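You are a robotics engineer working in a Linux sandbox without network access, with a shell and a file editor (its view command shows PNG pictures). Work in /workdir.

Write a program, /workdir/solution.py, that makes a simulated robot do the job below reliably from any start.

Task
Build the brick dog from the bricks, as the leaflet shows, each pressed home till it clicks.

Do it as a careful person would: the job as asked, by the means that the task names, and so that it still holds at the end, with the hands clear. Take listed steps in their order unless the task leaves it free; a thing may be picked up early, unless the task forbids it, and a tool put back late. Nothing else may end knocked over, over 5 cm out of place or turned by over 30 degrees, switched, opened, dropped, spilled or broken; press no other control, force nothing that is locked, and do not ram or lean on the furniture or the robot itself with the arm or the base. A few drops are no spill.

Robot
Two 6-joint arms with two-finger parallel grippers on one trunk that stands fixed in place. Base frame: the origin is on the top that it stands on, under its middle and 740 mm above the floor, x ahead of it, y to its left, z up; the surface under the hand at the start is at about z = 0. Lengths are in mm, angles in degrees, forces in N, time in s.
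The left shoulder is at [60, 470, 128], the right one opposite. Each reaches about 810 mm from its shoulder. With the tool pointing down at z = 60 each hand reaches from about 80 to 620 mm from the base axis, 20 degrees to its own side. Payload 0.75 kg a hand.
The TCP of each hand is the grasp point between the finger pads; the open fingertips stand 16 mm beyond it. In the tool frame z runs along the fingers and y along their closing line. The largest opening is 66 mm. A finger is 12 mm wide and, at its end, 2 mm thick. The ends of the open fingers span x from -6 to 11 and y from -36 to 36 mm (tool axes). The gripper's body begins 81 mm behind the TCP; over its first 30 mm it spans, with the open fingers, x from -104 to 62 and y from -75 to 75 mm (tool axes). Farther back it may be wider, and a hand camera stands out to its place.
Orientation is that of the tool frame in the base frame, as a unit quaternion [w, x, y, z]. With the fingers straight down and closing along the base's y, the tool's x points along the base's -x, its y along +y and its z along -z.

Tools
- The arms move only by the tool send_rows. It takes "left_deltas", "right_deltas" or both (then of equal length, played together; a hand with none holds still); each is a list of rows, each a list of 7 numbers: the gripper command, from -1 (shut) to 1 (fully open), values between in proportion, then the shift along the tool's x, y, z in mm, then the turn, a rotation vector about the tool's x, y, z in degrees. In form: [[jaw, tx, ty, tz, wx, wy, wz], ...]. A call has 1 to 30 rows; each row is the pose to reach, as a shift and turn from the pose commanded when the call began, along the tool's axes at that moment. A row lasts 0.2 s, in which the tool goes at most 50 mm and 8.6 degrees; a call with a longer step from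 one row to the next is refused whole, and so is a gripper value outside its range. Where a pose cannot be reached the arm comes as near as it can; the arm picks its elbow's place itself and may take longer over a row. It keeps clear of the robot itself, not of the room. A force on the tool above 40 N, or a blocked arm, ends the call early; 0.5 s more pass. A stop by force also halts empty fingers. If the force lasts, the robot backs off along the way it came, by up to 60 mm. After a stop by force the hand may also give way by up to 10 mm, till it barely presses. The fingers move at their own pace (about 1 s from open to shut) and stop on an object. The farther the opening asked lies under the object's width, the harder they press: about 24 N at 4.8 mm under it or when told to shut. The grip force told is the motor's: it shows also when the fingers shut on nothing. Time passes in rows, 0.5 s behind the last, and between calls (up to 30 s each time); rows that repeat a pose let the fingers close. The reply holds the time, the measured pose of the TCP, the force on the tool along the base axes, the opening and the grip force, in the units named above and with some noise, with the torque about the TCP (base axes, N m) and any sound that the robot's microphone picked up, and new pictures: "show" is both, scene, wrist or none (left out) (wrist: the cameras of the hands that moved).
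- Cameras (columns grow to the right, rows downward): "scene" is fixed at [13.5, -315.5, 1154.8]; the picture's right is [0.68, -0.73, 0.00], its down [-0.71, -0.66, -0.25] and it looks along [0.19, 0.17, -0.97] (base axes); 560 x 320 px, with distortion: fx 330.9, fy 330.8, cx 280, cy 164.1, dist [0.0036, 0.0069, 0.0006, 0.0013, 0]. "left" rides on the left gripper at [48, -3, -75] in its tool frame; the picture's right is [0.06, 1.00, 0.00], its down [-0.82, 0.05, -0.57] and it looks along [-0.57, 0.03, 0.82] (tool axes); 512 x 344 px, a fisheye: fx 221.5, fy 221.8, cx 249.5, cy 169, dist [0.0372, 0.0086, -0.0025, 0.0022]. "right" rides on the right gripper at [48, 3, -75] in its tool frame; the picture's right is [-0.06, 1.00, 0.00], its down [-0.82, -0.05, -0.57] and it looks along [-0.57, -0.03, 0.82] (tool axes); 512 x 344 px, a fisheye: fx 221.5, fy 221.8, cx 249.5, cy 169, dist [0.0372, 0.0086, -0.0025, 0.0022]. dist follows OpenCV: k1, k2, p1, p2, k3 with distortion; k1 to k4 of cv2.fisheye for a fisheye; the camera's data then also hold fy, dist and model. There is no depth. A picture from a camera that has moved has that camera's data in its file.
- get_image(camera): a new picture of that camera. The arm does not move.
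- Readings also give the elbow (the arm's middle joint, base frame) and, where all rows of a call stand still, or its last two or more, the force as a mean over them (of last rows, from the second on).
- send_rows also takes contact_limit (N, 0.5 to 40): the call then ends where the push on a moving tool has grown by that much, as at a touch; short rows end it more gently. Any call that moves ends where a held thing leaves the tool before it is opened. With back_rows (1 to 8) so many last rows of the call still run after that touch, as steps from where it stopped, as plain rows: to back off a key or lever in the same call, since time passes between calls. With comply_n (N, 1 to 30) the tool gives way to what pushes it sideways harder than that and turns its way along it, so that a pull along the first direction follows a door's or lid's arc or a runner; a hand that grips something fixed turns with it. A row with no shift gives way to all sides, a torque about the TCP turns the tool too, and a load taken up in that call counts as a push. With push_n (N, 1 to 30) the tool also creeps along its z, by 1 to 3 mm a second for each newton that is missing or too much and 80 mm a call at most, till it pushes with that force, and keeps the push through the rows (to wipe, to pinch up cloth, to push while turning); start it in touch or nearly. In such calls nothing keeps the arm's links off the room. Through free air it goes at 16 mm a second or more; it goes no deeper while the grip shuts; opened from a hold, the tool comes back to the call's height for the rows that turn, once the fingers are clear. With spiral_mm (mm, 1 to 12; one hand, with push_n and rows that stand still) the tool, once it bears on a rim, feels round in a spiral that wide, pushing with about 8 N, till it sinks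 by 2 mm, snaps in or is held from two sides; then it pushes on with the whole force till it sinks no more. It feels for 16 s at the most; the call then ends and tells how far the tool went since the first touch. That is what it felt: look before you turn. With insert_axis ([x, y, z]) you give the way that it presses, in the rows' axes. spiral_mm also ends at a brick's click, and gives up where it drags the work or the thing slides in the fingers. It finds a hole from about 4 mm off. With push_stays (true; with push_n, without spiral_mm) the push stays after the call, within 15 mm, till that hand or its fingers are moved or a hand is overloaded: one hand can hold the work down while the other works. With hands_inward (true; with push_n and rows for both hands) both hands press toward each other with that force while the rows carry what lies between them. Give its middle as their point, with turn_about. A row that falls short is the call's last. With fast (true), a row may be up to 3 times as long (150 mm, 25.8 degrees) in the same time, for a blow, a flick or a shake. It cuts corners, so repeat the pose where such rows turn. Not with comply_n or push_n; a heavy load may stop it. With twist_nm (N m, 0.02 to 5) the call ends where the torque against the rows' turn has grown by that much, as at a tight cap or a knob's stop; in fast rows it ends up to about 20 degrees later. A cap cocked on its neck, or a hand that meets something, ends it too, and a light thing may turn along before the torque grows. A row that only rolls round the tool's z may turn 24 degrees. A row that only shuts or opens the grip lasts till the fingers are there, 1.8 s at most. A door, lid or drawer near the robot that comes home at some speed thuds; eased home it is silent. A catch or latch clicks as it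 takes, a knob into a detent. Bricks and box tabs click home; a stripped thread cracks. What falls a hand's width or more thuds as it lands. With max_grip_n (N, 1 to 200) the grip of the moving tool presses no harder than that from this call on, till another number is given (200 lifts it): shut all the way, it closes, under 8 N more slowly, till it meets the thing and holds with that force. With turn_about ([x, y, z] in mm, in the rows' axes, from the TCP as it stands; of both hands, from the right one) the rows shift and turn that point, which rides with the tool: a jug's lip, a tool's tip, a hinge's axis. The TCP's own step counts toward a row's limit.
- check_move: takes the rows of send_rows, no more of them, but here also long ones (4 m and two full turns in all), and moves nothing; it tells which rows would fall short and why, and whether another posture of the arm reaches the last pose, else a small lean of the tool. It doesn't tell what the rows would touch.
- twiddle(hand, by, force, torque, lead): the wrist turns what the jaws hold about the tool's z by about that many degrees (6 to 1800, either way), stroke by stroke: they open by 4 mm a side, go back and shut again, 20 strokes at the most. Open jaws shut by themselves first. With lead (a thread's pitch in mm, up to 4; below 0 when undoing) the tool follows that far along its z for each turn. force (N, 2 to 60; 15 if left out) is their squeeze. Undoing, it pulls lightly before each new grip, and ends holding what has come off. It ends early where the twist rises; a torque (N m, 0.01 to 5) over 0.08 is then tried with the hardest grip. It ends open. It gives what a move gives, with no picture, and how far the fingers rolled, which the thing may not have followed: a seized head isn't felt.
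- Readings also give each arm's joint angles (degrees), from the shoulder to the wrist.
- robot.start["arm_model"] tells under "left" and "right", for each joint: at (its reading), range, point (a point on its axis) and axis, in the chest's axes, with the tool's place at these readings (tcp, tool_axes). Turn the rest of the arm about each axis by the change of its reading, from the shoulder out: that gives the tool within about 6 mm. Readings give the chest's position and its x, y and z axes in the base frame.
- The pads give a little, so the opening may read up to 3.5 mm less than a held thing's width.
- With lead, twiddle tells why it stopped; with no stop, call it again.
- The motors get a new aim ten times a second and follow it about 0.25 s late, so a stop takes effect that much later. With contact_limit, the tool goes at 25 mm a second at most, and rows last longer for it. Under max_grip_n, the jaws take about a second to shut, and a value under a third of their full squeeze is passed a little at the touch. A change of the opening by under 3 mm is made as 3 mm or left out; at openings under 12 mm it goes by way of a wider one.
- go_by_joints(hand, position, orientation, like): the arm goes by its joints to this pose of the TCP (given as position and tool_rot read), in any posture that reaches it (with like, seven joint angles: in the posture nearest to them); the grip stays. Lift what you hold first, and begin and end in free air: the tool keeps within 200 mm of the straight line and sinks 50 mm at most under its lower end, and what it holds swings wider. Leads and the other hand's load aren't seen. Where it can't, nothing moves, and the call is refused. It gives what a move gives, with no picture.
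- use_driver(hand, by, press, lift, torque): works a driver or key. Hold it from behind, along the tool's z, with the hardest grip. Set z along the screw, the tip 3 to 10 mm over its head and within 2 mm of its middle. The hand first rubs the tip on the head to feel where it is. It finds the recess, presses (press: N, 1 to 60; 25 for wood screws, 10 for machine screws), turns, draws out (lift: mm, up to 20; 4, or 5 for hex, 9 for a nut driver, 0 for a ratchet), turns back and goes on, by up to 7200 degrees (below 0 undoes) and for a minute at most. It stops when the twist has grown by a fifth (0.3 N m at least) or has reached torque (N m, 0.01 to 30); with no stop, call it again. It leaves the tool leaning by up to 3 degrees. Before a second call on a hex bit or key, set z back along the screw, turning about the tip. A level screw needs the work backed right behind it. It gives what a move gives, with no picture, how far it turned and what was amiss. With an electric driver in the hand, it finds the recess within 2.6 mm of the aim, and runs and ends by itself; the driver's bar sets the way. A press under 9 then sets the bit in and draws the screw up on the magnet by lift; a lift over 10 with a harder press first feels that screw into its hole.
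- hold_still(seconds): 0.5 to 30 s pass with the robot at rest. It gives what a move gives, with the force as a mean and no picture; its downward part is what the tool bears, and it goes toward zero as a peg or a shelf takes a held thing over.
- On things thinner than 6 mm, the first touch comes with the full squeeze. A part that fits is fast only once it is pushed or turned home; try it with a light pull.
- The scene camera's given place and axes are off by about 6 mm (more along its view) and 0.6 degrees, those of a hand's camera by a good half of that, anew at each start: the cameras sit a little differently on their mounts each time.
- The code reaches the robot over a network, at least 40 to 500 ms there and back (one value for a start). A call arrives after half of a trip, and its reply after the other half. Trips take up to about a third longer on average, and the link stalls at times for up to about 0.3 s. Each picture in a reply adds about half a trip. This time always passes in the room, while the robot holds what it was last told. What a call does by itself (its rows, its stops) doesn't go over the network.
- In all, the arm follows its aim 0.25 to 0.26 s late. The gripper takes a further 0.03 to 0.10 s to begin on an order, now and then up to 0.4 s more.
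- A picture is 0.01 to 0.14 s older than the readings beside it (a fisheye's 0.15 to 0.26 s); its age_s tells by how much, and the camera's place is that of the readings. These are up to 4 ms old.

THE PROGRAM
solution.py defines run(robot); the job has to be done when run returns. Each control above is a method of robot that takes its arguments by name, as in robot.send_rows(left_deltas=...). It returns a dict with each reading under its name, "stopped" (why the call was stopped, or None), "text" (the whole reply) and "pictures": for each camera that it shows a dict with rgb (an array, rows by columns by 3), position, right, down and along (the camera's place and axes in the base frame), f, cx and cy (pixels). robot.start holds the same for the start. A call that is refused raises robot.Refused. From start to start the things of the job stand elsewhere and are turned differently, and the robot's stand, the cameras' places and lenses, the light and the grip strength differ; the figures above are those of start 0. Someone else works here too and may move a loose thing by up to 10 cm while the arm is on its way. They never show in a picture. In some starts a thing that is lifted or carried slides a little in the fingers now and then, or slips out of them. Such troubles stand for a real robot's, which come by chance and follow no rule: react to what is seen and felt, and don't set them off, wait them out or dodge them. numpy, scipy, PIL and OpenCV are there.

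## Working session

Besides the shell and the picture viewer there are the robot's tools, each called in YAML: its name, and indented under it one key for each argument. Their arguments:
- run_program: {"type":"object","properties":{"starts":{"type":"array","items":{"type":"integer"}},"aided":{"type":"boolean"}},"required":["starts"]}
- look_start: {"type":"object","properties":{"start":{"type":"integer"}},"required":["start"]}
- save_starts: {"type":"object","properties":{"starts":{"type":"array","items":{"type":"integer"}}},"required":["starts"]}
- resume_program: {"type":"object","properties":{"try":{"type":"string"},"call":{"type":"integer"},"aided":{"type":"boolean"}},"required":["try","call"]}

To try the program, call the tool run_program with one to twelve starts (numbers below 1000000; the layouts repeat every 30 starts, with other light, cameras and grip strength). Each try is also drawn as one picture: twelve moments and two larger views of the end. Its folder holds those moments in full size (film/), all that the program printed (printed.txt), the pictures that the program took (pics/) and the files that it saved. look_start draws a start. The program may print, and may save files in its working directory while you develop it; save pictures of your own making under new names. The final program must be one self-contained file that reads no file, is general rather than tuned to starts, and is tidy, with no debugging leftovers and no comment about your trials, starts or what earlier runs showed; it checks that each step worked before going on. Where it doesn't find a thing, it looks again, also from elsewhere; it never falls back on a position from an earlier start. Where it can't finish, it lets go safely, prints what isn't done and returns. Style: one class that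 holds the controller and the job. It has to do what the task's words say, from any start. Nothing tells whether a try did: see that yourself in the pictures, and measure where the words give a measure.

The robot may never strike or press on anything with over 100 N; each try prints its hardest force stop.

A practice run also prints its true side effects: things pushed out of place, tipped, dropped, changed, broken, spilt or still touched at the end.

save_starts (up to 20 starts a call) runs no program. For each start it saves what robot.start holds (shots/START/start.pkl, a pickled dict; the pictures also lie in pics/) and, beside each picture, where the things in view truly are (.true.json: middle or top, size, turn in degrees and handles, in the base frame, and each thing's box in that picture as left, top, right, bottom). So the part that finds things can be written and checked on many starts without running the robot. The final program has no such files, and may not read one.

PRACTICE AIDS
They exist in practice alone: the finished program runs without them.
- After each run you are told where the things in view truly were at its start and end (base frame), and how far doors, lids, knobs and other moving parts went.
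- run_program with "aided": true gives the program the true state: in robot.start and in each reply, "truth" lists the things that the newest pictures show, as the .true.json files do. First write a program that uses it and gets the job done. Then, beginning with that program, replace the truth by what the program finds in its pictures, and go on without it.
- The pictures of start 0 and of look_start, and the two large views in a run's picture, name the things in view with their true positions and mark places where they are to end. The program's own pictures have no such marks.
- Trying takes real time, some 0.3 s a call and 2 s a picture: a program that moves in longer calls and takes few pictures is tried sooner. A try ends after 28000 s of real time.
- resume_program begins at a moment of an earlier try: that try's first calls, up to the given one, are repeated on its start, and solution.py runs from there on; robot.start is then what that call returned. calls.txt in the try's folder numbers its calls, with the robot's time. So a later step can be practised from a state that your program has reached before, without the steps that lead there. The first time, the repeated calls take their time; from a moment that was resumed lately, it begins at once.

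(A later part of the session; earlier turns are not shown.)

run_program:
  starts: [140,136,122,124,125,114,126,127]
  aided: true

```text
start 140: the program ran to its end; ended at 1111 s after 509 calls; force stops 1, the hardest at 40 N; side effects: none; picture: runs/054_start140/film.png
truly, at the start (base frame, mm): green base plate middle [335.0, -229.0, 5.0], turned -87.0 degrees; white two-by-four brick middle [178.0, -272.0, 12.0], turned -153.0 degrees; white two-by-four brick middle [346.0, -597.0, 12.0], turned -28.0 degrees; red round brick middle [292.0, -93.0, 12.0], turned 82.0 degrees; orange two-by-two brick middle [426.0, -180.0, 12.0], turned 3.0 degrees; orange two-by-two brick middle [441.0, -298.0, 12.0], turned -171.0 degrees; white two-by-eight brick middle [493.0, -253.0, 12.0], turned -92.0 degrees; orange two-by-two brick middle [345.0, -369.0, 12.0], turned -18.0 degrees; black two-by-three brick middle [480.0, -87.0, 12.0], turned 31.0 degrees; orange two-by-three brick middle [402.0, -52.0, 12.0], turned 74.0 degrees; orange two-by-two sloped brick middle [559.0, 139.0, 12.0], turned -1.0 degrees; blue two-by-three building plate middle [418.0, -437.0, 5.0], turned 93.0 degrees; white one-by-two brick middle [166.0, 188.0, 12.0], turned 112.0 degrees; white two-by-four brick middle [269.0, -421.0, 12.0], turned -150.0 degrees; orange two-by-four brick middle [365.0, 118.0, 12.0], turned -42.0 degrees; black round plate middle [446.0, -585.0, 5.0], turned 121.0 degrees
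truly, at the end (base frame, mm): green base plate middle [362.0, -244.0, 5.0], turned -97.0 degrees; white two-by-four brick middle [178.0, -272.0, 12.0], turned -153.0 degrees; white two-by-four brick middle [366.0, -213.0, 18.0], turned 83.0 degrees; red round brick middle [292.0, -93.0, 12.0], turned 82.0 degrees; orange two-by-two brick middle [435.0, -180.0, 12.0], turned -7.0 degrees; orange two-by-two brick middle [364.0, -229.0, 57.0], turned 173.0 degrees; white two-by-eight brick middle [493.0, -253.0, 12.0], turned -92.0 degrees; orange two-by-two brick middle [345.0, -369.0, 12.0], turned -18.0 degrees; black two-by-three brick middle [480.0, -87.0, 12.0], turned 31.0 degrees; orange two-by-three brick middle [402.0, -52.0, 12.0], turned 74.0 degrees; orange two-by-two sloped brick middle [559.0, 139.0, 12.0], turned -1.0 degrees; blue two-by-three building plate middle [418.0, -437.0, 5.0], turned 93.0 degrees; white one-by-two brick middle [166.0, 188.0, 12.0], turned 112.0 degrees; white two-by-four brick middle [269.0, -421.0, 12.0], turned -150.0 degrees; orange two-by-four brick middle [364.0, -229.0, 38.0], turned 173.0 degrees; black round plate middle [446.0, -585.0, 5.0], turned 121.0 degrees
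The dog is built, and every piece has clicked home.
parts 5 joints 5 clicks 6 unheard [] t 1110.9 cpu 65

start 136: the program ran to its end; ended at 1692 s after 860 calls; force stops 1, the hardest at 41 N; side effects: none; picture: runs/054_start136/film.png
truly, at the start (base frame, mm): green base plate middle [243.0, -102.0, 5.0], turned 134.0 degrees; white two-by-four brick middle [213.0, -262.0, 12.0], turned 99.0 degrees; white two-by-four brick middle [279.0, -309.0, 12.0], turned 59.0 degrees; red round brick middle [317.0, -538.0, 12.0], turned 161.0 degrees; orange two-by-two brick middle [396.0, -595.0, 12.0], turned 104.0 degrees; orange two-by-two brick middle [357.0, -403.0, 12.0], turned -1.0 degrees; white two-by-eight brick middle [361.0, 102.0, 12.0], turned 172.0 degrees; orange two-by-two brick middle [385.0, -257.0, 12.0], turned -48.0 degrees; black two-by-three brick middle [327.0, 265.0, 12.0], turned -41.0 degrees; orange two-by-three brick middle [150.0, 148.0, 12.0], turned 62.0 degrees; orange two-by-two sloped brick middle [467.0, -61.0, 12.0], turned 105.0 degrees; blue two-by-three building plate middle [205.0, -398.0, 5.0], turned 79.0 degrees; white one-by-two brick middle [241.0, 251.0, 12.0], turned 117.0 degrees; white two-by-four brick middle [474.0, -467.0, 12.0], turned 43.0 degrees; orange two-by-four brick middle [382.0, 177.0, 12.0], turned -133.0 degrees; black round plate middle [471.0, -212.0, 5.0], turned 21.0 degrees
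truly, at the end (base frame, mm): green base plate middle [181.0, -185.0, 5.0], turned 144.0 degrees; white two-by-four brick middle [177.0, -323.0, 12.0], turned 143.0 degrees; white two-by-four brick middle [155.0, -166.0, 18.0], turned 144.0 degrees; red round brick middle [317.0, -538.0, 12.0], turned 161.0 degrees; orange two-by-two brick middle [396.0, -595.0, 12.0], turned 104.0 degrees; orange two-by-two brick middle [357.0, -403.0, 12.0], turned -1.0 degrees; white two-by-eight brick middle [361.0, 102.0, 12.0], turned 172.0 degrees; orange two-by-two brick middle [168.0, -175.0, 57.0], turned -36.0 degrees; black two-by-three brick middle [327.0, 265.0, 12.0], turned -41.0 degrees; orange two-by-three brick middle [150.0, 148.0, 12.0], turned 62.0 degrees; orange two-by-two sloped brick middle [467.0, -61.0, 12.0], turned 105.0 degrees; blue two-by-three building plate middle [205.0, -398.0, 5.0], turned 79.0 degrees; white one-by-two brick middle [241.0, 251.0, 12.0], turned 117.0 degrees; white two-by-four brick middle [474.0, -467.0, 12.0], turned 43.0 degrees; orange two-by-four brick middle [168.0, -175.0, 37.0], turned -126.0 degrees; black round plate middle [471.0, -212.0, 5.0], turned 21.0 degrees
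The dog is built, and every piece has clicked home.
parts 5 joints 5 clicks 7 unheard [] t 1692.0 cpu 108

start 122: the program ran to its end; ended at 2055 s after 1052 calls; force stops 0; side effects: none; picture: runs/054_start122/film.png
truly, at the start (base frame, mm): green base plate middle [243.0, 126.0, 5.0], turned 97.0 degrees; white two-by-four brick middle [305.0, -319.0, 12.0], turned -86.0 degrees; white two-by-four brick middle [156.0, -15.0, 12.0], turned 177.0 degrees; red round brick middle [63.0, -276.0, 12.0], turned -39.0 degrees; orange two-by-two brick middle [272.0, -192.0, 12.0], turned -58.0 degrees; orange two-by-two brick middle [139.0, -218.0, 12.0], turned 119.0 degrees; white two-by-eight brick middle [438.0, 118.0, 12.0], turned -151.0 degrees; orange two-by-two brick middle [355.0, -403.0, 12.0], turned -140.0 degrees; black two-by-three brick middle [208.0, 370.0, 12.0], turned -42.0 degrees; orange two-by-three brick middle [343.0, -203.0, 12.0], turned -144.0 degrees; orange two-by-two sloped brick middle [335.0, 286.0, 12.0], turned -35.0 degrees; blue two-by-three building plate middle [547.0, -436.0, 5.0], turned -83.0 degrees; white one-by-two brick middle [356.0, 217.0, 12.0], turned -42.0 degrees; white two-by-four brick middle [374.0, -49.0, 12.0], turned -31.0 degrees; orange two-by-four brick middle [456.0, 23.0, 12.0], turned -11.0 degrees; black round plate middle [210.0, -345.0, 5.0], turned -60.0 degrees
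truly, at the end (base frame, mm): green base plate middle [355.0, 236.0, 5.0], turned 82.0 degrees; white two-by-four brick middle [305.0, -319.0, 12.0], turned -86.0 degrees; white two-by-four brick middle [359.0, 268.0, 18.0], turned 82.0 degrees; red round brick middle [63.0, -276.0, 12.0], turned -39.0 degrees; orange two-by-two brick middle [272.0, -192.0, 12.0], turned -58.0 degrees; orange two-by-two brick middle [139.0, -218.0, 12.0], turned 119.0 degrees; white two-by-eight brick middle [438.0, 118.0, 12.0], turned -151.0 degrees; orange two-by-two brick middle [355.0, -403.0, 12.0], turned -140.0 degrees; black two-by-three brick middle [208.0, 370.0, 12.0], turned -42.0 degrees; orange two-by-three brick middle [343.0, -203.0, 12.0], turned -144.0 degrees; orange two-by-two sloped brick middle [430.0, 271.0, 12.0], turned -8.0 degrees; blue two-by-three building plate middle [547.0, -436.0, 5.0], turned -83.0 degrees; white one-by-two brick middle [421.0, 197.0, 12.0], turned -21.0 degrees; white two-by-four brick middle [374.0, -49.0, 12.0], turned -31.0 degrees; orange two-by-four brick middle [357.0, 252.0, 37.0], turned -8.0 degrees; black round plate middle [210.0, -345.0, 5.0], turned -60.0 degrees
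The dog is built, and every piece has clicked home.
parts 5 joints 5 clicks 7 unheard [] t 2054.5 cpu 130

start 124: the program ran to its end; ended at 2059 s after 1227 calls; force stops 0; side effects: none; picture: runs/054_start124/film.png
truly, at the start (base frame, mm): green base plate middle [186.0, -194.0, 5.0], turned 41.0 degrees; white two-by-four brick middle [441.0, -153.0, 12.0], turned 99.0 degrees; white two-by-four brick middle [356.0, -229.0, 12.0], turned 88.0 degrees; red round brick middle [214.0, -452.0, 12.0], turned 74.0 degrees; orange two-by-two brick middle [116.0, -357.0, 12.0], turned -138.0 degrees; orange two-by-two brick middle [421.0, -227.0, 12.0], turned 16.0 degrees; white two-by-eight brick middle [177.0, 196.0, 12.0], turned -64.0 degrees; orange two-by-two brick middle [217.0, -328.0, 12.0], turned -72.0 degrees; black two-by-three brick middle [372.0, -119.0, 12.0], turned -110.0 degrees; orange two-by-three brick middle [425.0, 113.0, 12.0], turned -48.0 degrees; orange two-by-two sloped brick middle [273.0, 260.0, 12.0], turned 170.0 degrees; blue two-by-three building plate middle [316.0, -375.0, 5.0], turned -116.0 degrees; white one-by-two brick middle [252.0, 61.0, 12.0], turned -158.0 degrees; white two-by-four brick middle [461.0, -404.0, 12.0], turned 157.0 degrees; orange two-by-four brick middle [276.0, 345.0, 12.0], turned -174.0 degrees; black round plate middle [393.0, -511.0, 5.0], turned -130.0 degrees
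truly, at the end (base frame, mm): green base plate middle [260.0, -387.0, 5.0], turned 55.0 degrees; white two-by-four brick middle [441.0, -153.0, 12.0], turned 99.0 degrees; white two-by-four brick middle [356.0, -229.0, 12.0], turned 88.0 degrees; red round brick middle [197.0, -479.0, 12.0], turned 70.0 degrees; orange two-by-two brick middle [114.0, -358.0, 12.0], turned -135.0 degrees; orange two-by-two brick middle [251.0, -400.0, 57.0], turned 55.0 degrees; white two-by-eight brick middle [177.0, 196.0, 12.0], turned -64.0 degrees; orange two-by-two brick middle [317.0, -417.0, 12.0], turned -35.0 degrees; black two-by-three brick middle [372.0, -119.0, 12.0], turned -110.0 degrees; orange two-by-three brick middle [425.0, 113.0, 12.0], turned -48.0 degrees; orange two-by-two sloped brick middle [273.0, 260.0, 12.0], turned 170.0 degrees; blue two-by-three building plate middle [350.0, -393.0, 5.0], turned -75.0 degrees; white one-by-two brick middle [252.0, 61.0, 12.0], turned -158.0 degrees; white two-by-four brick middle [241.0, -413.0, 18.0], turned -125.0 degrees; orange two-by-four brick middle [251.0, -400.0, 37.0], turned 145.0 degrees; black round plate middle [393.0, -511.0, 5.0], turned -130.0 degrees
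Not finished: gave up on the black slope. Not on yet: black slope, black slope.
parts 3 joints 3 clicks 3 unheard [] t 2059.0 cpu 138

start 125: the program ran to its end; ended at 896 s after 446 calls; force stops 2, the hardest at 43 N; side effects: none; picture: runs/054_start125/film.png
truly, at the start (base frame, mm): green base plate middle [271.0, -93.0, 5.0], turned 22.0 degrees; white two-by-four brick middle [283.0, -384.0, 12.0], turned -158.0 degrees; white two-by-four brick middle [355.0, -214.0, 12.0], turned 16.0 degrees; red round brick middle [437.0, -54.0, 12.0], turned -157.0 degrees; orange two-by-two brick middle [354.0, -317.0, 12.0], turned 9.0 degrees; orange two-by-two brick middle [83.0, -329.0, 12.0], turned -72.0 degrees; white two-by-eight brick middle [286.0, 74.0, 12.0], turned 51.0 degrees; orange two-by-two brick middle [180.0, -316.0, 12.0], turned 100.0 degrees; black two-by-three brick middle [308.0, 191.0, 12.0], turned -36.0 degrees; orange two-by-three brick middle [461.0, 75.0, 12.0], turned 58.0 degrees; orange two-by-two sloped brick middle [195.0, 257.0, 12.0], turned 83.0 degrees; blue two-by-three building plate middle [455.0, -414.0, 5.0], turned 111.0 degrees; white one-by-two brick middle [535.0, 247.0, 12.0], turned -38.0 degrees; white two-by-four brick middle [469.0, -274.0, 12.0], turned -75.0 degrees; orange two-by-four brick middle [110.0, 159.0, 12.0], turned -66.0 degrees; black round plate middle [274.0, -553.0, 5.0], turned 126.0 degrees
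truly, at the end (base frame, mm): green base plate middle [261.0, -118.0, 5.0], turned 21.0 degrees; white two-by-four brick middle [231.0, -129.0, 18.0], turned -159.0 degrees; white two-by-four brick middle [355.0, -214.0, 12.0], turned 16.0 degrees; red round brick middle [437.0, -54.0, 12.0], turned -157.0 degrees; orange two-by-two brick middle [246.0, -124.0, 57.0], turned 21.0 degrees; orange two-by-two brick middle [83.0, -329.0, 12.0], turned -72.0 degrees; white two-by-eight brick middle [286.0, 74.0, 12.0], turned 51.0 degrees; orange two-by-two brick middle [180.0, -316.0, 12.0], turned 100.0 degrees; black two-by-three brick middle [308.0, 191.0, 12.0], turned -36.0 degrees; orange two-by-three brick middle [461.0, 75.0, 12.0], turned 58.0 degrees; orange two-by-two sloped brick middle [195.0, 257.0, 12.0], turned 83.0 degrees; blue two-by-three building plate middle [455.0, -414.0, 5.0], turned 111.0 degrees; white one-by-two brick middle [535.0, 247.0, 12.0], turned -38.0 degrees; white two-by-four brick middle [469.0, -274.0, 12.0], turned -75.0 degrees; orange two-by-four brick middle [246.0, -124.0, 38.0], turned -69.0 degrees; black round plate middle [274.0, -553.0, 5.0], turned 126.0 degrees
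The dog is built, but a click is missing since the black slope was set.
parts 5 joints 5 clicks 7 unheard ['black slope'] t 895.6 cpu 48

start 114: the program ran to its end; ended at 669 s after 330 calls; force stops 1, the hardest at 43 N; side effects: none; picture: runs/054_start114/film.png
truly, at the start (base frame, mm): green base plate middle [221.0, -82.0, 5.0], turned -172.0 degrees; white two-by-four brick middle [370.0, 111.0, 12.0], turned -111.0 degrees; white two-by-four brick middle [155.0, -316.0, 12.0], turned 39.0 degrees; red round brick middle [201.0, 30.0, 12.0], turned -88.0 degrees; orange two-by-two brick middle [313.0, -282.0, 12.0], turned -62.0 degrees; orange two-by-two brick middle [339.0, -218.0, 12.0], turned -179.0 degrees; white two-by-eight brick middle [109.0, 78.0, 12.0], turned 106.0 degrees; orange two-by-two brick middle [440.0, -341.0, 12.0], turned -95.0 degrees; black two-by-three brick middle [336.0, 20.0, 12.0], turned -23.0 degrees; orange two-by-three brick middle [415.0, -36.0, 12.0], turned 95.0 degrees; orange two-by-two sloped brick middle [240.0, 243.0, 12.0], turned -59.0 degrees; blue two-by-three building plate middle [142.0, -222.0, 5.0], turned 37.0 degrees; white one-by-two brick middle [405.0, 183.0, 12.0], turned 129.0 degrees; white two-by-four brick middle [398.0, -128.0, 12.0], turned -154.0 degrees; orange two-by-four brick middle [267.0, 36.0, 12.0], turned -77.0 degrees; black round plate middle [388.0, -244.0, 5.0], turned 88.0 degrees
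truly, at the end (base frame, mm): green base plate middle [223.0, -87.0, 5.0], turned -171.0 degrees; white two-by-four brick middle [370.0, 111.0, 12.0], turned -111.0 degrees; white two-by-four brick middle [255.0, -82.0, 18.0], turned 9.0 degrees; red round brick middle [201.0, 30.0, 12.0], turned -88.0 degrees; orange two-by-two brick middle [239.0, -85.0, 57.0], turned 9.0 degrees; orange two-by-two brick middle [339.0, -218.0, 12.0], turned -179.0 degrees; white two-by-eight brick middle [109.0, 78.0, 12.0], turned 106.0 degrees; orange two-by-two brick middle [440.0, -341.0, 12.0], turned -95.0 degrees; black two-by-three brick middle [336.0, 20.0, 12.0], turned -23.0 degrees; orange two-by-three brick middle [415.0, -36.0, 12.0], turned 95.0 degrees; orange two-by-two sloped brick middle [240.0, 243.0, 12.0], turned -59.0 degrees; blue two-by-three building plate middle [142.0, -222.0, 5.0], turned 37.0 degrees; white one-by-two brick middle [405.0, 183.0, 12.0], turned 129.0 degrees; white two-by-four brick middle [398.0, -128.0, 12.0], turned -154.0 degrees; orange two-by-four brick middle [239.0, -85.0, 38.0], turned -81.0 degrees; black round plate middle [388.0, -244.0, 5.0], turned 88.0 degrees
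The dog is built, and every piece has clicked home.
parts 5 joints 5 clicks 9 unheard [] t 669.1 cpu 41

start 126: the program ran to its end; ended at 1327 s after 668 calls; force stops 0; side effects: none; picture: runs/054_start126/film.png
truly, at the start (base frame, mm): green base plate middle [311.0, -112.0, 5.0], turned -88.0 degrees; white two-by-four brick middle [471.0, -307.0, 12.0], turned -94.0 degrees; white two-by-four brick middle [507.0, -454.0, 12.0], turned -38.0 degrees; red round brick middle [244.0, -517.0, 12.0], turned 116.0 degrees; orange two-by-two brick middle [352.0, -245.0, 12.0], turned -110.0 degrees; orange two-by-two brick middle [405.0, -504.0, 12.0], turned -49.0 degrees; white two-by-eight brick middle [405.0, 107.0, 12.0], turned -111.0 degrees; orange two-by-two brick middle [463.0, -63.0, 12.0], turned 41.0 degrees; black two-by-three brick middle [178.0, 12.0, 12.0], turned 96.0 degrees; orange two-by-three brick middle [319.0, 41.0, 12.0], turned -109.0 degrees; orange two-by-two sloped brick middle [303.0, 345.0, 12.0], turned -16.0 degrees; blue two-by-three building plate middle [281.0, -265.0, 5.0], turned 120.0 degrees; white one-by-two brick middle [392.0, -30.0, 12.0], turned 56.0 degrees; white two-by-four brick middle [282.0, -366.0, 12.0], turned 112.0 degrees; orange two-by-four brick middle [568.0, 195.0, 12.0], turned 79.0 degrees; black round plate middle [157.0, -190.0, 5.0], turned -128.0 degrees
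truly, at the end (base frame, mm): green base plate middle [309.0, -166.0, 5.0], turned -78.0 degrees; white two-by-four brick middle [471.0, -307.0, 12.0], turned -94.0 degrees; white two-by-four brick middle [316.0, -198.0, 18.0], turned 102.0 degrees; red round brick middle [244.0, -517.0, 12.0], turned 116.0 degrees; orange two-by-two brick middle [312.0, -182.0, 57.0], turned -78.0 degrees; orange two-by-two brick middle [405.0, -504.0, 12.0], turned -49.0 degrees; white two-by-eight brick middle [405.0, 107.0, 12.0], turned -111.0 degrees; orange two-by-two brick middle [463.0, -63.0, 12.0], turned 41.0 degrees; black two-by-three brick middle [178.0, 12.0, 12.0], turned 96.0 degrees; orange two-by-three brick middle [319.0, 41.0, 12.0], turned -109.0 degrees; orange two-by-two sloped brick middle [303.0, 345.0, 12.0], turned -16.0 degrees; blue two-by-three building plate middle [266.0, -276.0, 5.0], turned 126.0 degrees; white one-by-two brick middle [396.0, -28.0, 12.0], turned 57.0 degrees; white two-by-four brick middle [282.0, -366.0, 12.0], turned 112.0 degrees; orange two-by-four brick middle [312.0, -182.0, 38.0], turned 12.0 degrees; black round plate middle [157.0, -190.0, 5.0], turned -128.0 degrees
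The dog is built, and every piece has clicked home.
parts 5 joints 5 clicks 6 unheard [] t 1326.8 cpu 91

start 127: the program ran to its end; ended at 617 s after 287 calls; force stops 0; side effects: none; picture: runs/054_start127/film.png
truly, at the start (base frame, mm): green base plate middle [271.0, -68.0, 5.0], turned 26.0 degrees; white two-by-four brick middle [310.0, -280.0, 12.0], turned 168.0 degrees; white two-by-four brick middle [347.0, -350.0, 12.0], turned -22.0 degrees; red round brick middle [296.0, -194.0, 12.0], turned -145.0 degrees; orange two-by-two brick middle [143.0, -199.0, 12.0], turned -124.0 degrees; orange two-by-two brick middle [195.0, -459.0, 12.0], turned 161.0 degrees; white two-by-eight brick middle [542.0, 154.0, 12.0], turned -32.0 degrees; orange two-by-two brick middle [431.0, -193.0, 12.0], turned -94.0 degrees; black two-by-three brick middle [463.0, -135.0, 12.0], turned 168.0 degrees; orange two-by-three brick middle [453.0, -1.0, 12.0], turned -66.0 degrees; orange two-by-two sloped brick middle [299.0, 191.0, 12.0], turned 90.0 degrees; blue two-by-three building plate middle [207.0, -559.0, 5.0], turned -39.0 degrees; white one-by-two brick middle [183.0, 174.0, 12.0], turned 97.0 degrees; white two-by-four brick middle [354.0, -471.0, 12.0], turned -146.0 degrees; orange two-by-four brick middle [402.0, 77.0, 12.0], turned 131.0 degrees; black round plate middle [280.0, -522.0, 5.0], turned -73.0 degrees
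truly, at the end (base frame, mm): green base plate middle [275.0, -87.0, 5.0], turned 28.0 degrees; white two-by-four brick middle [310.0, -280.0, 12.0], turned 168.0 degrees; white two-by-four brick middle [347.0, -350.0, 12.0], turned -22.0 degrees; red round brick middle [296.0, -194.0, 12.0], turned -145.0 degrees; orange two-by-two brick middle [261.0, -95.0, 57.0], turned -62.0 degrees; orange two-by-two brick middle [195.0, -459.0, 12.0], turned 161.0 degrees; white two-by-eight brick middle [542.0, 154.0, 12.0], turned -32.0 degrees; orange two-by-two brick middle [431.0, -193.0, 12.0], turned -94.0 degrees; black two-by-three brick middle [463.0, -135.0, 12.0], turned 168.0 degrees; orange two-by-three brick middle [453.0, -1.0, 12.0], turned -66.0 degrees; orange two-by-two sloped brick middle [299.0, 191.0, 12.0], turned 90.0 degrees; blue two-by-three building plate middle [207.0, -559.0, 5.0], turned -39.0 degrees; white one-by-two brick middle [183.0, 174.0, 12.0], turned 97.0 degrees; white two-by-four brick middle [247.0, -102.0, 18.0], turned -152.0 degrees; orange two-by-four brick middle [261.0, -95.0, 37.0], turned 118.0 degrees; black round plate middle [280.0, -522.0, 5.0], turned -73.0 degrees
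The dog is built, and every piece has clicked home.
parts 5 joints 5 clicks 7 unheard [] t 616.9 cpu 40
```

```bash
cd /workdir; sed -n 260,716p src/j1.py
```

```text
        thing.banned.add(best.key)
        return best.place

    # Fine moves

    def shake_in(self, arm, target, show=False):
        """Comes to rest at a pose. The joints stick, so they are shaken less and less, and their lead is learnt."""
        goal = self.reach(arm, target, arm.q)
        path = joint_path(arm.chain, arm.command, goal + arm.lead, 6)
        if not self.play(arm, path + [goal + arm.lead + (-1) ** k * (1 - k / 10) * DITHER for k in range(11)], show):
            raise Setback('a move was stopped')
        arm.lead += 0.6 * (goal - arm.q)
        return pose_gap(target, self.tool(arm))

    def settle(self, arm, target, tolerance, tries=4):
        """Comes down to a pose, or on to what lies in the way. Returns how high over the pose the hand stays."""
        for count in range(tries):
            near = (np.abs(self.shake_in(arm, target)[:3]) < tolerance).all()
            height = (self.tool(arm) - target)[2, 3]
            if near or (count and (height > 6 or arm.push > 18)):
                break
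        return height

    def set_jaw(self, arm, width):
        arm.jaw = jaw_for(width)
        self.play(arm, [arm.command] * 2)

    def roomy_opening(self, tool, width, solids):
        room = {extra: clearance(solids, raised(tool, 3), hand_points(width + extra)) for extra in (8, 11, 14, 17)}
        return width + max(room, key=lambda extra: min(room[extra], extra / 2))

    def lift(self, arm, height, show=False, first=25 * UP):
        """Raises the hand, beginning with the shift given."""
        poses = pose(first) @ self.tool(arm), self.over(arm, pose(first * [1, 1, 0]) @ self.tool(arm), height)
        self.follow(arm, [self.reach(arm, T, arm.q) for T in poses], 9, show)

    def withdraw(self, arm):
        """Gets the hand up into free air after something went wrong."""
        if arm.held and arm.width < arm.held.width - 6:
            self.lose(arm)
        here, higher = (clearance(self.obstacles(), raised(self.tool(arm), z), self.load_points(arm)) for z in (0, 40))
        if self.tool(arm)[2, 3] < 220 and (here < min(15, higher - 2) or not arm.exact):
            self.lift(arm, 40)
        if not arm.held:
            arm.jaw = 1.0

    def press(self, arm, above, first, most, gently=False):
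        """Pushes straight down on a brick that stands so far above its seat, harder step by step, then eases off.
        Ends at a sound, where something gives way, or at a force: the first until the studs are in, then the most.
        Gently, the steps are smaller and the studs must be well in."""
        start, sounds, force = self.tool(arm), self.clicks + self.pops, 0
        for _ in range(20):
            force = max(force, arm.push)
            depth = start[2, 3] - self.tool(arm)[2, 3]
            goal = self.joints_for(arm, raised(start, -depth), arm.q)
            limit = most if above - depth < (1.5 if gently else 3.4) else first
            if self.clicks + self.pops > sounds or goal is None or depth > above + (0.6 if gently else 2) or arm.push > limit:
                break
            torque = -forward(arm.chain, arm.q)[1][2] * 180 / np.pi * (2.5 if gently else 5)
            if not self.play(arm, [arm.command + torque / STIFFNESS + 0.5 * (goal - arm.q)]):
                break
        pressed = arm.q
        self.play(arm, joint_path(arm.chain, arm.command, pressed + resting_lead(arm.chain, pressed), 8) or [arm.command])
        arm.exact &= not self.has_strayed(arm, pressed) and max(force, arm.push) < 35
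        return force

    def hover(self, arm, goal, aside, dither):
        """Shakes the joints to their angles for a pose just over the goal and aside from it, and learns what lead
        they need for that. Returns the hand's height over the goal."""
        J = forward(arm.chain, goal)[1]
        rise, novice = np.eye(6)[1] / J[2, 1], not arm.trim.any()
        wanted = goal + aside + HOVER * rise
        for count in range(8):
            path = [wanted + resting_lead(arm.chain, goal, -1) + arm.trim + (-1) ** k * (1 - k / 10) * dither for k in range(11)]
            if not self.play(arm, joint_path(arm.chain, arm.command, path[0], 4)[:-1] + path):
                raise Setback('a move was stopped')
            arm.trim = np.clip(arm.trim + (wanted - arm.q) / (count + (1.5 if novice else 3)), -1.2, 1.2)
            height = J[2] @ (arm.q - goal - aside)
            if np.linalg.norm(J[:2] @ (arm.q - goal - aside - height * rise)) < 0.45 + 0.04 * count:
                break
        return height

    def touch_down(self, arm, target, away=np.zeros(2)):
        """Lands on a pose from just over it, by the shoulder alone so that the other joints stay stuck where they are.
        Beside another piece, one wrist joint holds the hand away from it as long as it is shaken."""
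        goal = self.joints_for(arm, target, arm.q)
        if goal is None:
            raise Setback('the site is out of reach')
        J = forward(arm.chain, goal)[1]
        rise, along, aside = np.eye(6)[1] / J[2, 1], away @ J[:2], np.zeros(6)
        if away.any():
            joint = max((3, 4), key=lambda joint: abs(along[joint]))
            aside[joint] = STANDOFF / along[joint]
        dithers = [DITHER * [a, 1, 1, b, c, 1] for a, b, c in product((1, -1), repeat=3)]
        height = self.hover(arm, goal, aside, min(dithers, key=lambda dither: abs(along @ dither)))
        path = list(np.linspace(arm.command, arm.command - aside - 0.2 * np.sign(aside), 6 if away.any() else 1))
        drop = (height + HOVER + 1) / 2 * rise - [0, 0.25, 0, 0, 0, 0]
        for _ in range(3):
            moved = self.play(arm, path[1:] + list(np.linspace(path[-1], path[-1] - drop, 6)[1:]))
            height = J[2] @ (arm.q - goal)
            if not moved or height < 1 or arm.push > 15:
                break
            path, drop = [arm.command], (height + 0.5) * rise

    # Handling

    def approach(self, plan):
        """Brings the hand over the brick in two looks. Returns whether the brick is still where the plan had it."""
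        arm, thing, kind = plan.arm, plan.thing, plan.thing.kind
        for height in (80, 50):
            before = self.pose_of(thing)
            self.travel(arm, self.reach(arm, self.over(arm, before @ plan.way.tool, height), pivot=before[:3, 3]))
            view = self.scan(arm)
            if not any(thing is other for other in self.loose) or thing.kind != kind:
                return False
            if not thing.fresh and not self.sight(arm, view, thing, 2.0):
                self.doubt(thing)
                return False
            if np.abs(to_twist(inverse(before) @ self.pose_of(thing))).max() > 12:
                return False
        return True

    def doubt(self, thing):
        thing.known, thing.votes = False, {}
        if thing.askew:
            self.forget(thing)
            self.note_fall(thing.kind, self.place_of(thing)[:3, 3], thing.others)

    def pick(self, things, step=None):
        """Goes to the best of the bricks and takes it. Returns the arm, or None if the close look changed the plan."""
        def above(height):
            return self.over(arm, self.pose_of(thing) @ way.tool, height)
        plan = self.plan_pick(things, step)
        arm, thing, way = plan.arm, plan.thing, plan.way
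        thing.banned.add((arm.hand, way.key))
        if not self.approach(plan):
            thing.banned.discard((arm.hand, way.key))
            return None
        solids, thin = self.obstacles(thing), apply(above(0), TIP)[2] < PLATE
        if self.strain(arm, above(0), way.span, solids) == np.inf:
            return None
        opening = self.roomy_opening(above(0), way.span, solids)
        arm.jaw = jaw_for(opening)
        top = apply(self.pose_of(thing), hull_points(thing.kind))[:, 2].max() - apply(above(0), TIP)[2]
        self.follow(arm, [self.reach(arm, above(max(top, 16) + 11), arm.q)], 12)
        self.shake_in(arm, above(top + 6.5), show=True)
        before = self.pose_of(thing)
        found = self.sight(arm, self.look(arm), thing)
        if not found or np.abs(to_twist(inverse(before) @ self.pose_of(thing))).max() > 4 + 4 * thing.askew:
            raise Setback('the %s is not under the fingers' % thing.kind)
        if abs(self.settle(arm, above(0), (2, 2, 0.8 if thin else 1.5))) > 3:
            raise Setback('the fingers do not get down beside the %s' % thing.kind)
        slid = (inverse(self.tool(arm)) @ self.pose_of(thing) - inverse(way.tool))[:3, 3] * [1, 0, 1]
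        arm.grip = pose(slid) @ inverse(way.held)
        self.set_jaw(arm, 0)
        if abs(arm.width - way.width + 1) > 4:
            self.set_jaw(arm, opening)
            raise Setback('the fingers missed the %s' % thing.kind)
        self.forget(thing)
        arm.held, thing.width, thing.match, thing.failures = thing, way.width, 0.6, 0
        thing.askew, thing.parts = False, [(shape(thing.kind), UPRIGHT)]
        points, solids = self.load_points(arm), [s for s in solids if s is not TABLE]
        shifts = [np.array([*radius * direction, 4]) for radius in (3, 6) for direction in COMPASS[::2]]
        self.lift(arm, 30, True, max([4 * UP] + shifts, key=lambda s: min(clearance(solids, pose(s) @ self.tool(arm), points), 4)))
        self.check_grip(arm, self.look(arm))
        return arm

    def release(self, arm, solids, first=25 * UP):
        """Lets go and lifts the hand. Fingertips that jam against studs as they open are eased, raised and opened again."""
        width, opening, arm.held = arm.held.width, self.roomy_opening(self.tool(arm), arm.held.width, solids), None
        self.set_jaw(arm, opening)
        for _ in range(3):
            if arm.width < opening - 2:
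                self.set_jaw(arm, max(width + 0.5, arm.width - 3.5))
                self.follow(arm, [self.reach(arm, raised(self.tool(arm), 6), arm.q)], 3)
                self.set_jaw(arm, opening)
        self.lift(arm, 40, first=first)
        arm.jaw = 1.0

    def put_down(self, arm, step):
        """Puts the held brick on the table, as near upright as can be."""
        def above(height):
            return raised(place @ lie @ inverse(arm.grip), height)
        thing = arm.held
        lie = best_release(thing.kind, arm.grip, thing.width, max(45, 81 - int(12 * thing.failures))).lie
        place = self.free_place(arm, step, lie)
        self.travel(arm, self.reach(arm, above(45)))
        self.check_grip(arm, self.scan(arm))
        solids = self.obstacles()
        if self.strain(arm, above(1), thing.width, solids) == np.inf:
            raise Setback('the place on the table is not free')
        self.follow(arm, [self.reach(arm, above(12), arm.q)], 12)
        if self.settle(arm, above(0), (5, 5, 1.5), 3) > 6 and lie is UPRIGHT:
            self.lift(arm, 40)
            self.loose.append(self.new_thing(thing.kind, place))
            raise Setback('something lies under the %s' % thing.kind)
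        if lie is UPRIGHT and thing.match > 0.35:
            self.set_place(thing, self.tool(arm) @ arm.grip, 2.0)
            thing.banned = set()
            self.loose.append(thing)
        else:
            self.note_fall(thing.kind, place[:3, 3])
        self.release(arm, solids, 25 * UP if lie is UPRIGHT else -35 * self.tool(arm)[:3, 2])

    def take_stock(self, arm, site, looseness=1.0):
        """Sees the dog and the held brick in one picture. Returns how the brick lies from its site."""
        view = self.look(arm)
        self.check_grip(arm, view)
        self.dog_seen = self.spot_dog(arm, view, looseness)
        return lying_of(arm.held.kind, site, inverse(self.dog.seen @ site) @ self.tool(arm) @ arm.grip)

    def over_site(self, arm, site, height, shift=(0, 0)):
        return self.dog.seen @ pose((*shift, height)) @ site @ inverse(arm.grip)

    def can_set(self, arm, site):
        return is_level(arm.grip) and self.strain(arm, self.over_site(arm, site, 0), arm.held.width, self.obstacles()) < np.inf

    def bring(self, arm, step, site):
        """Brings the held brick close over its site in three looks. Returns whether the plan still holds."""
        for height in (55, 30, 15):
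            if height > 15:
                self.dog.seen = self.place_of(self.dog)
                self.travel(arm, self.reach(arm, self.over_site(arm, site, height, 3 * step.away)))
            elif not self.can_set(arm, site):
                arm.held.failures += 1
                return False
            else:
                if step.away.any():
                    self.shake_in(arm, self.over_site(arm, site, 29, 4 * step.away))
                self.follow(arm, [self.reach(arm, self.over_site(arm, site, height, 4 * step.away), arm.q)], 5, show=True)
            before = self.dog.seen
            self.take_stock(arm, site, 0.1 if height > 15 else 1.0)
            if not self.dog_seen:
                raise Setback('the plate is not where it was')
            if np.abs(to_twist(inverse(before) @ self.dog.seen)).max() > 12:
                return False
        return True

    def seat(self, arm, step, site, lying, clicks, clung):
        """Presses the landed brick if its studs may be in. Returns whether it can be let go.
        An ear that sits on the studs' tops would lever the head off under a hard push."""
        for doubt in (0.8, 0):
            if self.clicks > clicks or not self.is_firm() or not is_engaged(lying, doubt + clung):
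                break
            first = 14 if step.overhangs else 29 if is_engaged(lying, clung) else 16
            force = self.press(arm, lying.above + clung, first, 29, step.overhangs)
            lying = lying if self.clicks > clicks else self.take_stock(arm, site)
            if force > (14 if step.overhangs else 26) or lying.above < 1:
                break
        return self.clicks > clicks or clung > 1 or (is_engaged(lying) and lying.above < step.sunk + clung)

    def attach(self, arm, step, site):
        """Sets the held brick on its studs, presses it and lets go. Where it lands on the studs' tops, it lifts it
        and tries again; where the plate then clings to it and comes up too, it sets both down and presses anew."""
        clicks, bias, clung = self.clicks, np.zeros(2), 0
        for attempt in range(10):
            if not clung:
                if attempt > 7 or not self.is_firm() or (attempt and not self.can_set(arm, site)):
                    break
                aim = 0.7 * COMPASS[7 * attempt % 24] * (attempt > 3) - step.away - bias
                self.touch_down(arm, self.over_site(arm, site, STUD_HEIGHT, aim), self.dog.seen[:2, :2] @ step.away)
            lying = self.take_stock(arm, site)
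            if lying.above < STUD_HEIGHT + 1:
                bias = np.clip(bias + 0.3 * lying.shift, -1, 1)
            if self.seat(arm, step, site, lying, clicks, clung):
                solids = self.obstacles()
                self.dog.parts.append((shape(step.kind), step.site))
                return self.release(arm, solids)
            landed = arm.q
            self.follow(arm, [self.reach(arm, self.over_site(arm, site, 15, 3 * step.away), arm.q)], 5, show=True)
            self.take_stock(arm, site)
            clung = 0 if self.dog_seen else clung + 1
            if clung:
                self.follow(arm, [landed], 3, show=True)
        arm.held.failures += 2
        raise Setback('the %s does not find its studs' % step.kind)

    def standing(self, arm, step):
        """How the piece of a step lies on the dog, or None if it isn't there."""
        view = self.look(arm)
        self.dog_seen = self.spot_dog(arm, view, 1.0)
        if not self.dog_seen:
            raise Setback('the plate is not where it was')
        T = inverse(view.camera) @ self.dog.seen @ step.site
        covers = finger_covers(inverse(arm.mount @ T), arm.width)
        covers += [(s, inverse(step.site) @ place) for s, place in self.dog.parts[1:] if place is not step.site]
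        fits = [fit_edges(view, T @ pose(shift), [(shape(step.kind), UPRIGHT)], covers, (2, 2, 3, 2, 2, 2))
                for shift in ((0, 0, 0), (0, 0, 3), (2, 0, 0), (-2, 0, 0), (0, 2, 0), (0, -2, 0))]
        fit = max(fits, key=lambda fit: fit.match)
        _, share = colour_share(view, fit.T, step.kind, covers, [shape(step.kind).colour])
        return lying_of(step.kind, step.site, inverse(T) @ fit.T) if fit.match > 0.33 and share > 0.4 else None

    def plan_push(self, step):
        """The easiest way to put the fingertips on a piece of the dog."""
        (tools, opening), solids, plans = pushing_poses(step), self.obstacles(), []
        for arm, tool in product(self.arms, tools):
            cost = self.strain(arm, raised(self.place_of(self.dog) @ tool, 3), opening - 8, solids) + 40 * (1 + tool[2, 2])
            plans.append(Record(step=step, arm=arm, tool=tool, opening=opening, cost=cost))
        return min(plans, key=lambda plan: plan.cost)

    def strike_off(self, step, lying):
        """Notes that a piece has come off the dog, and makes its step the next one."""
        last = self.place_of(self.dog) @ step.site @ (lying.gap if lying else pose(STUD_HEIGHT * UP))
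        self.note_fall(step.kind, last[:3, 3], places=[last])
        del self.dog.parts[step.number + 1]
        self.steps.insert(len(self.dog.parts) - 1, self.steps.pop(step.number))
        for number, other in enumerate(self.steps):
            other.number = number
        self.pushes = 0

    def push_home(self):
        """Pushes with the fingertips on the last piece, which has not clicked. A pop doesn't tell which joint has
        opened, so after one it pushes on each piece that has no other over it in turn."""
        built = self.steps[:len(self.dog.parts) - 1]
        plans = [self.plan_push(step) for step in (tops_of(built) if self.pops else built[-1:])]
        plans = [plan for plan in plans if plan.cost < np.inf] or plans
        plan, rounds = plans[self.pushes % len(plans)], self.pushes // len(plans)
        arm, step = plan.arm, plan.step
        self.travel(arm, self.reach(arm, raised(self.place_of(self.dog) @ plan.tool, 30)))
        lying = self.standing(arm, step)
        engaged = lying and (is_engaged(lying, 5) if self.pops else is_engaged(lying, 1 - rounds / 2) and lying.aside < 2)
        if not engaged and not step.is_on and (rounds or step is built[-1]):
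            self.strike_off(step, lying)
            raise Setback('the %s has come off again' % step.kind)
        arm.jaw = jaw_for(plan.opening)
        target, above = self.dog.seen @ plan.tool, max(lying.above, 0) if lying else 1.0
        self.follow(arm, [self.reach(arm, raised(target, 15), arm.q)], 5)
        self.touch_down(arm, raised(target, above))
        if not self.is_firm():
            force = min(18 + 10 * rounds, 38) if step.overhangs else 38
            self.press(arm, above + 1, force, force, step.overhangs)
        self.pushes, step.is_on = self.pushes + 1, False
        self.lift(arm, 30)
        arm.jaw = 1.0
        if rounds > 1 and not self.is_firm() and lying and lying.above < 0.8 and lying.aside < 1.2:
            self.joints = len(built)
            self.unheard.append(built[-1].kind)

    # The job

    def make_room(self, step):
        """Moves aside a brick that would be too hard to grasp once the dog beside it has grown. Returns whether it did."""
        for thing in self.loose:
            uses = [later for later in self.steps[step.number + 1:] if thing.known and later.kind == thing.kind]
            if not uses or thing.looks > 5 or self.gap_to(thing, self.place_of(self.dog)[:3, 3]) > 200:
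                continue
            now, then = (self.best_pick(thing, self.obstacles(thing, self.steps[step.number:end]))
                         for end in (step.number, min(step.number + 1, uses[-1].number)))
            if now and (then is None or then.cost > now.cost + 3):
                thing.looks += 2
                arm = self.pick([thing])
                if arm:
                    self.put_down(arm, uses[-1])
                return True
        return False

    def deliver(self, arm, step):
        """Builds the held brick in if it is the step's and the grip suits, or else puts it down."""
        thing, solids = arm.held, self.obstacles()
        thing.failures += 2 * (thing.match < 0.35)
        if thing.kind == step.kind and thing.failures < 2 and is_level(arm.grip) and self.is_firm():
            cost, site = self.best_site(arm, step, inverse(arm.grip), thing.width, solids)
            if cost < self.allowance(step, solids) + 1:
                if self.bring(arm, step, site):
                    self.attach(arm, step, site)
                return
        self.put_down(arm, next((later for later in self.steps[step.number:] if later.kind == thing.kind), step))
        step.relays += thing.kind == step.kind

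    def next_step(self):
        return self.steps[min(len(self.dog.parts), len(self.steps)) - 1]

    def advance(self):
        """Does the next thing that the job needs."""
        if self.is_firm():
            self.joints, self.pops, self.pushes = len(self.dog.parts) - 1, 0, 0
        step, arm = self.next_step(), next((arm for arm in self.arms if arm.held), None)
        askew = [thing for thing in self.loose if thing.askew]
        if not self.dog_seen:
            self.find_dog(arm and [arm])
        elif arm:
            self.deliver(arm, step)
        elif self.fallen:
            self.hunt()
        elif not self.is_firm():
            self.push_home()
        elif askew:
            self.pick(askew, step if askew[0].kind == step.kind else None)
        elif not self.make_room(step):
            self.pick(self.find(step.kind), step)

    def choose_direction(self):
        """The plate is the same either way round: the dog faces the way that is easier to build."""
        totals = []
        for _ in range(2):
            self.state[self.dog.slots[2]] += 180
            totals.append(sum(min(20, self.easiest(step, self.obstacles(later=self.steps[:step.number]))) for step in self.steps))
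        self.state[self.dog.slots[2]] += 180 * (totals[0] < totals[1])

    def persist(self, action, finished, what):
        """Repeats an action until something holds, getting the hands clear after each setback."""
        troubled = False
        for _ in range(MOST_ATTEMPTS):
            try:
                for arm in self.arms if troubled else ():
                    self.withdraw(arm)
                if finished():
                    return
                troubled = False
                action()
            except (Setback, self.robot.Refused, np.linalg.LinAlgError, cv2.error) as trouble:
                self.report(trouble)
                troubled = True
                for thing in filter(None, (arm.held for arm in self.arms)):
                    thing.failures += 0.5
        if not finished():
            raise Defeat('gave up on ' + what)

    def is_firm(self):
        return self.joints >= len(self.dog.parts) - 1

    def is_done(self, number):
        return len(self.dog.parts) > number + 1 and self.is_firm()

    def build(self):
        self.persist(self.find_dog, lambda: self.dog_seen, 'finding the plate')
        self.choose_direction()
        for number in range(len(self.steps)):
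            self.persist(self.advance, lambda: self.is_done(number), 'the ' + self.steps[number].kind)

    def clear_away(self):
        """Puts down what a hand still holds and parks both arms."""
        for arm in self.arms:
            self.withdraw(arm)
            if arm.held:
                self.put_down(arm, self.next_step())
        for arm in self.arms:
            self.park(arm)

    def report(self, trouble):
        print('Trying again:', trouble)

    def work(self):
        """Does the job, tells how it went and gets the hands clear."""
        try:
            self.build()
            if self.unheard:
                print('The dog is built, but a click is missing since the %s was set.' % ' and the '.join(self.unheard))
            else:
                print('The dog is built, and every piece has clicked home.')
        except Defeat as defeat:
            missing = self.steps[min(self.joints, len(self.dog.parts) - 1) if self.dog else 0:]
            print('Not finished: %s. Not on yet: %s.' % (defeat, ', '.join(step.kind for step in missing)))
        try:
            self.persist(self.clear_away, lambda: all(arm.parked for arm in self.arms), 'parking the arms')
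        except Defeat as defeat:
            print('Not finished: %s.' % defeat)
```

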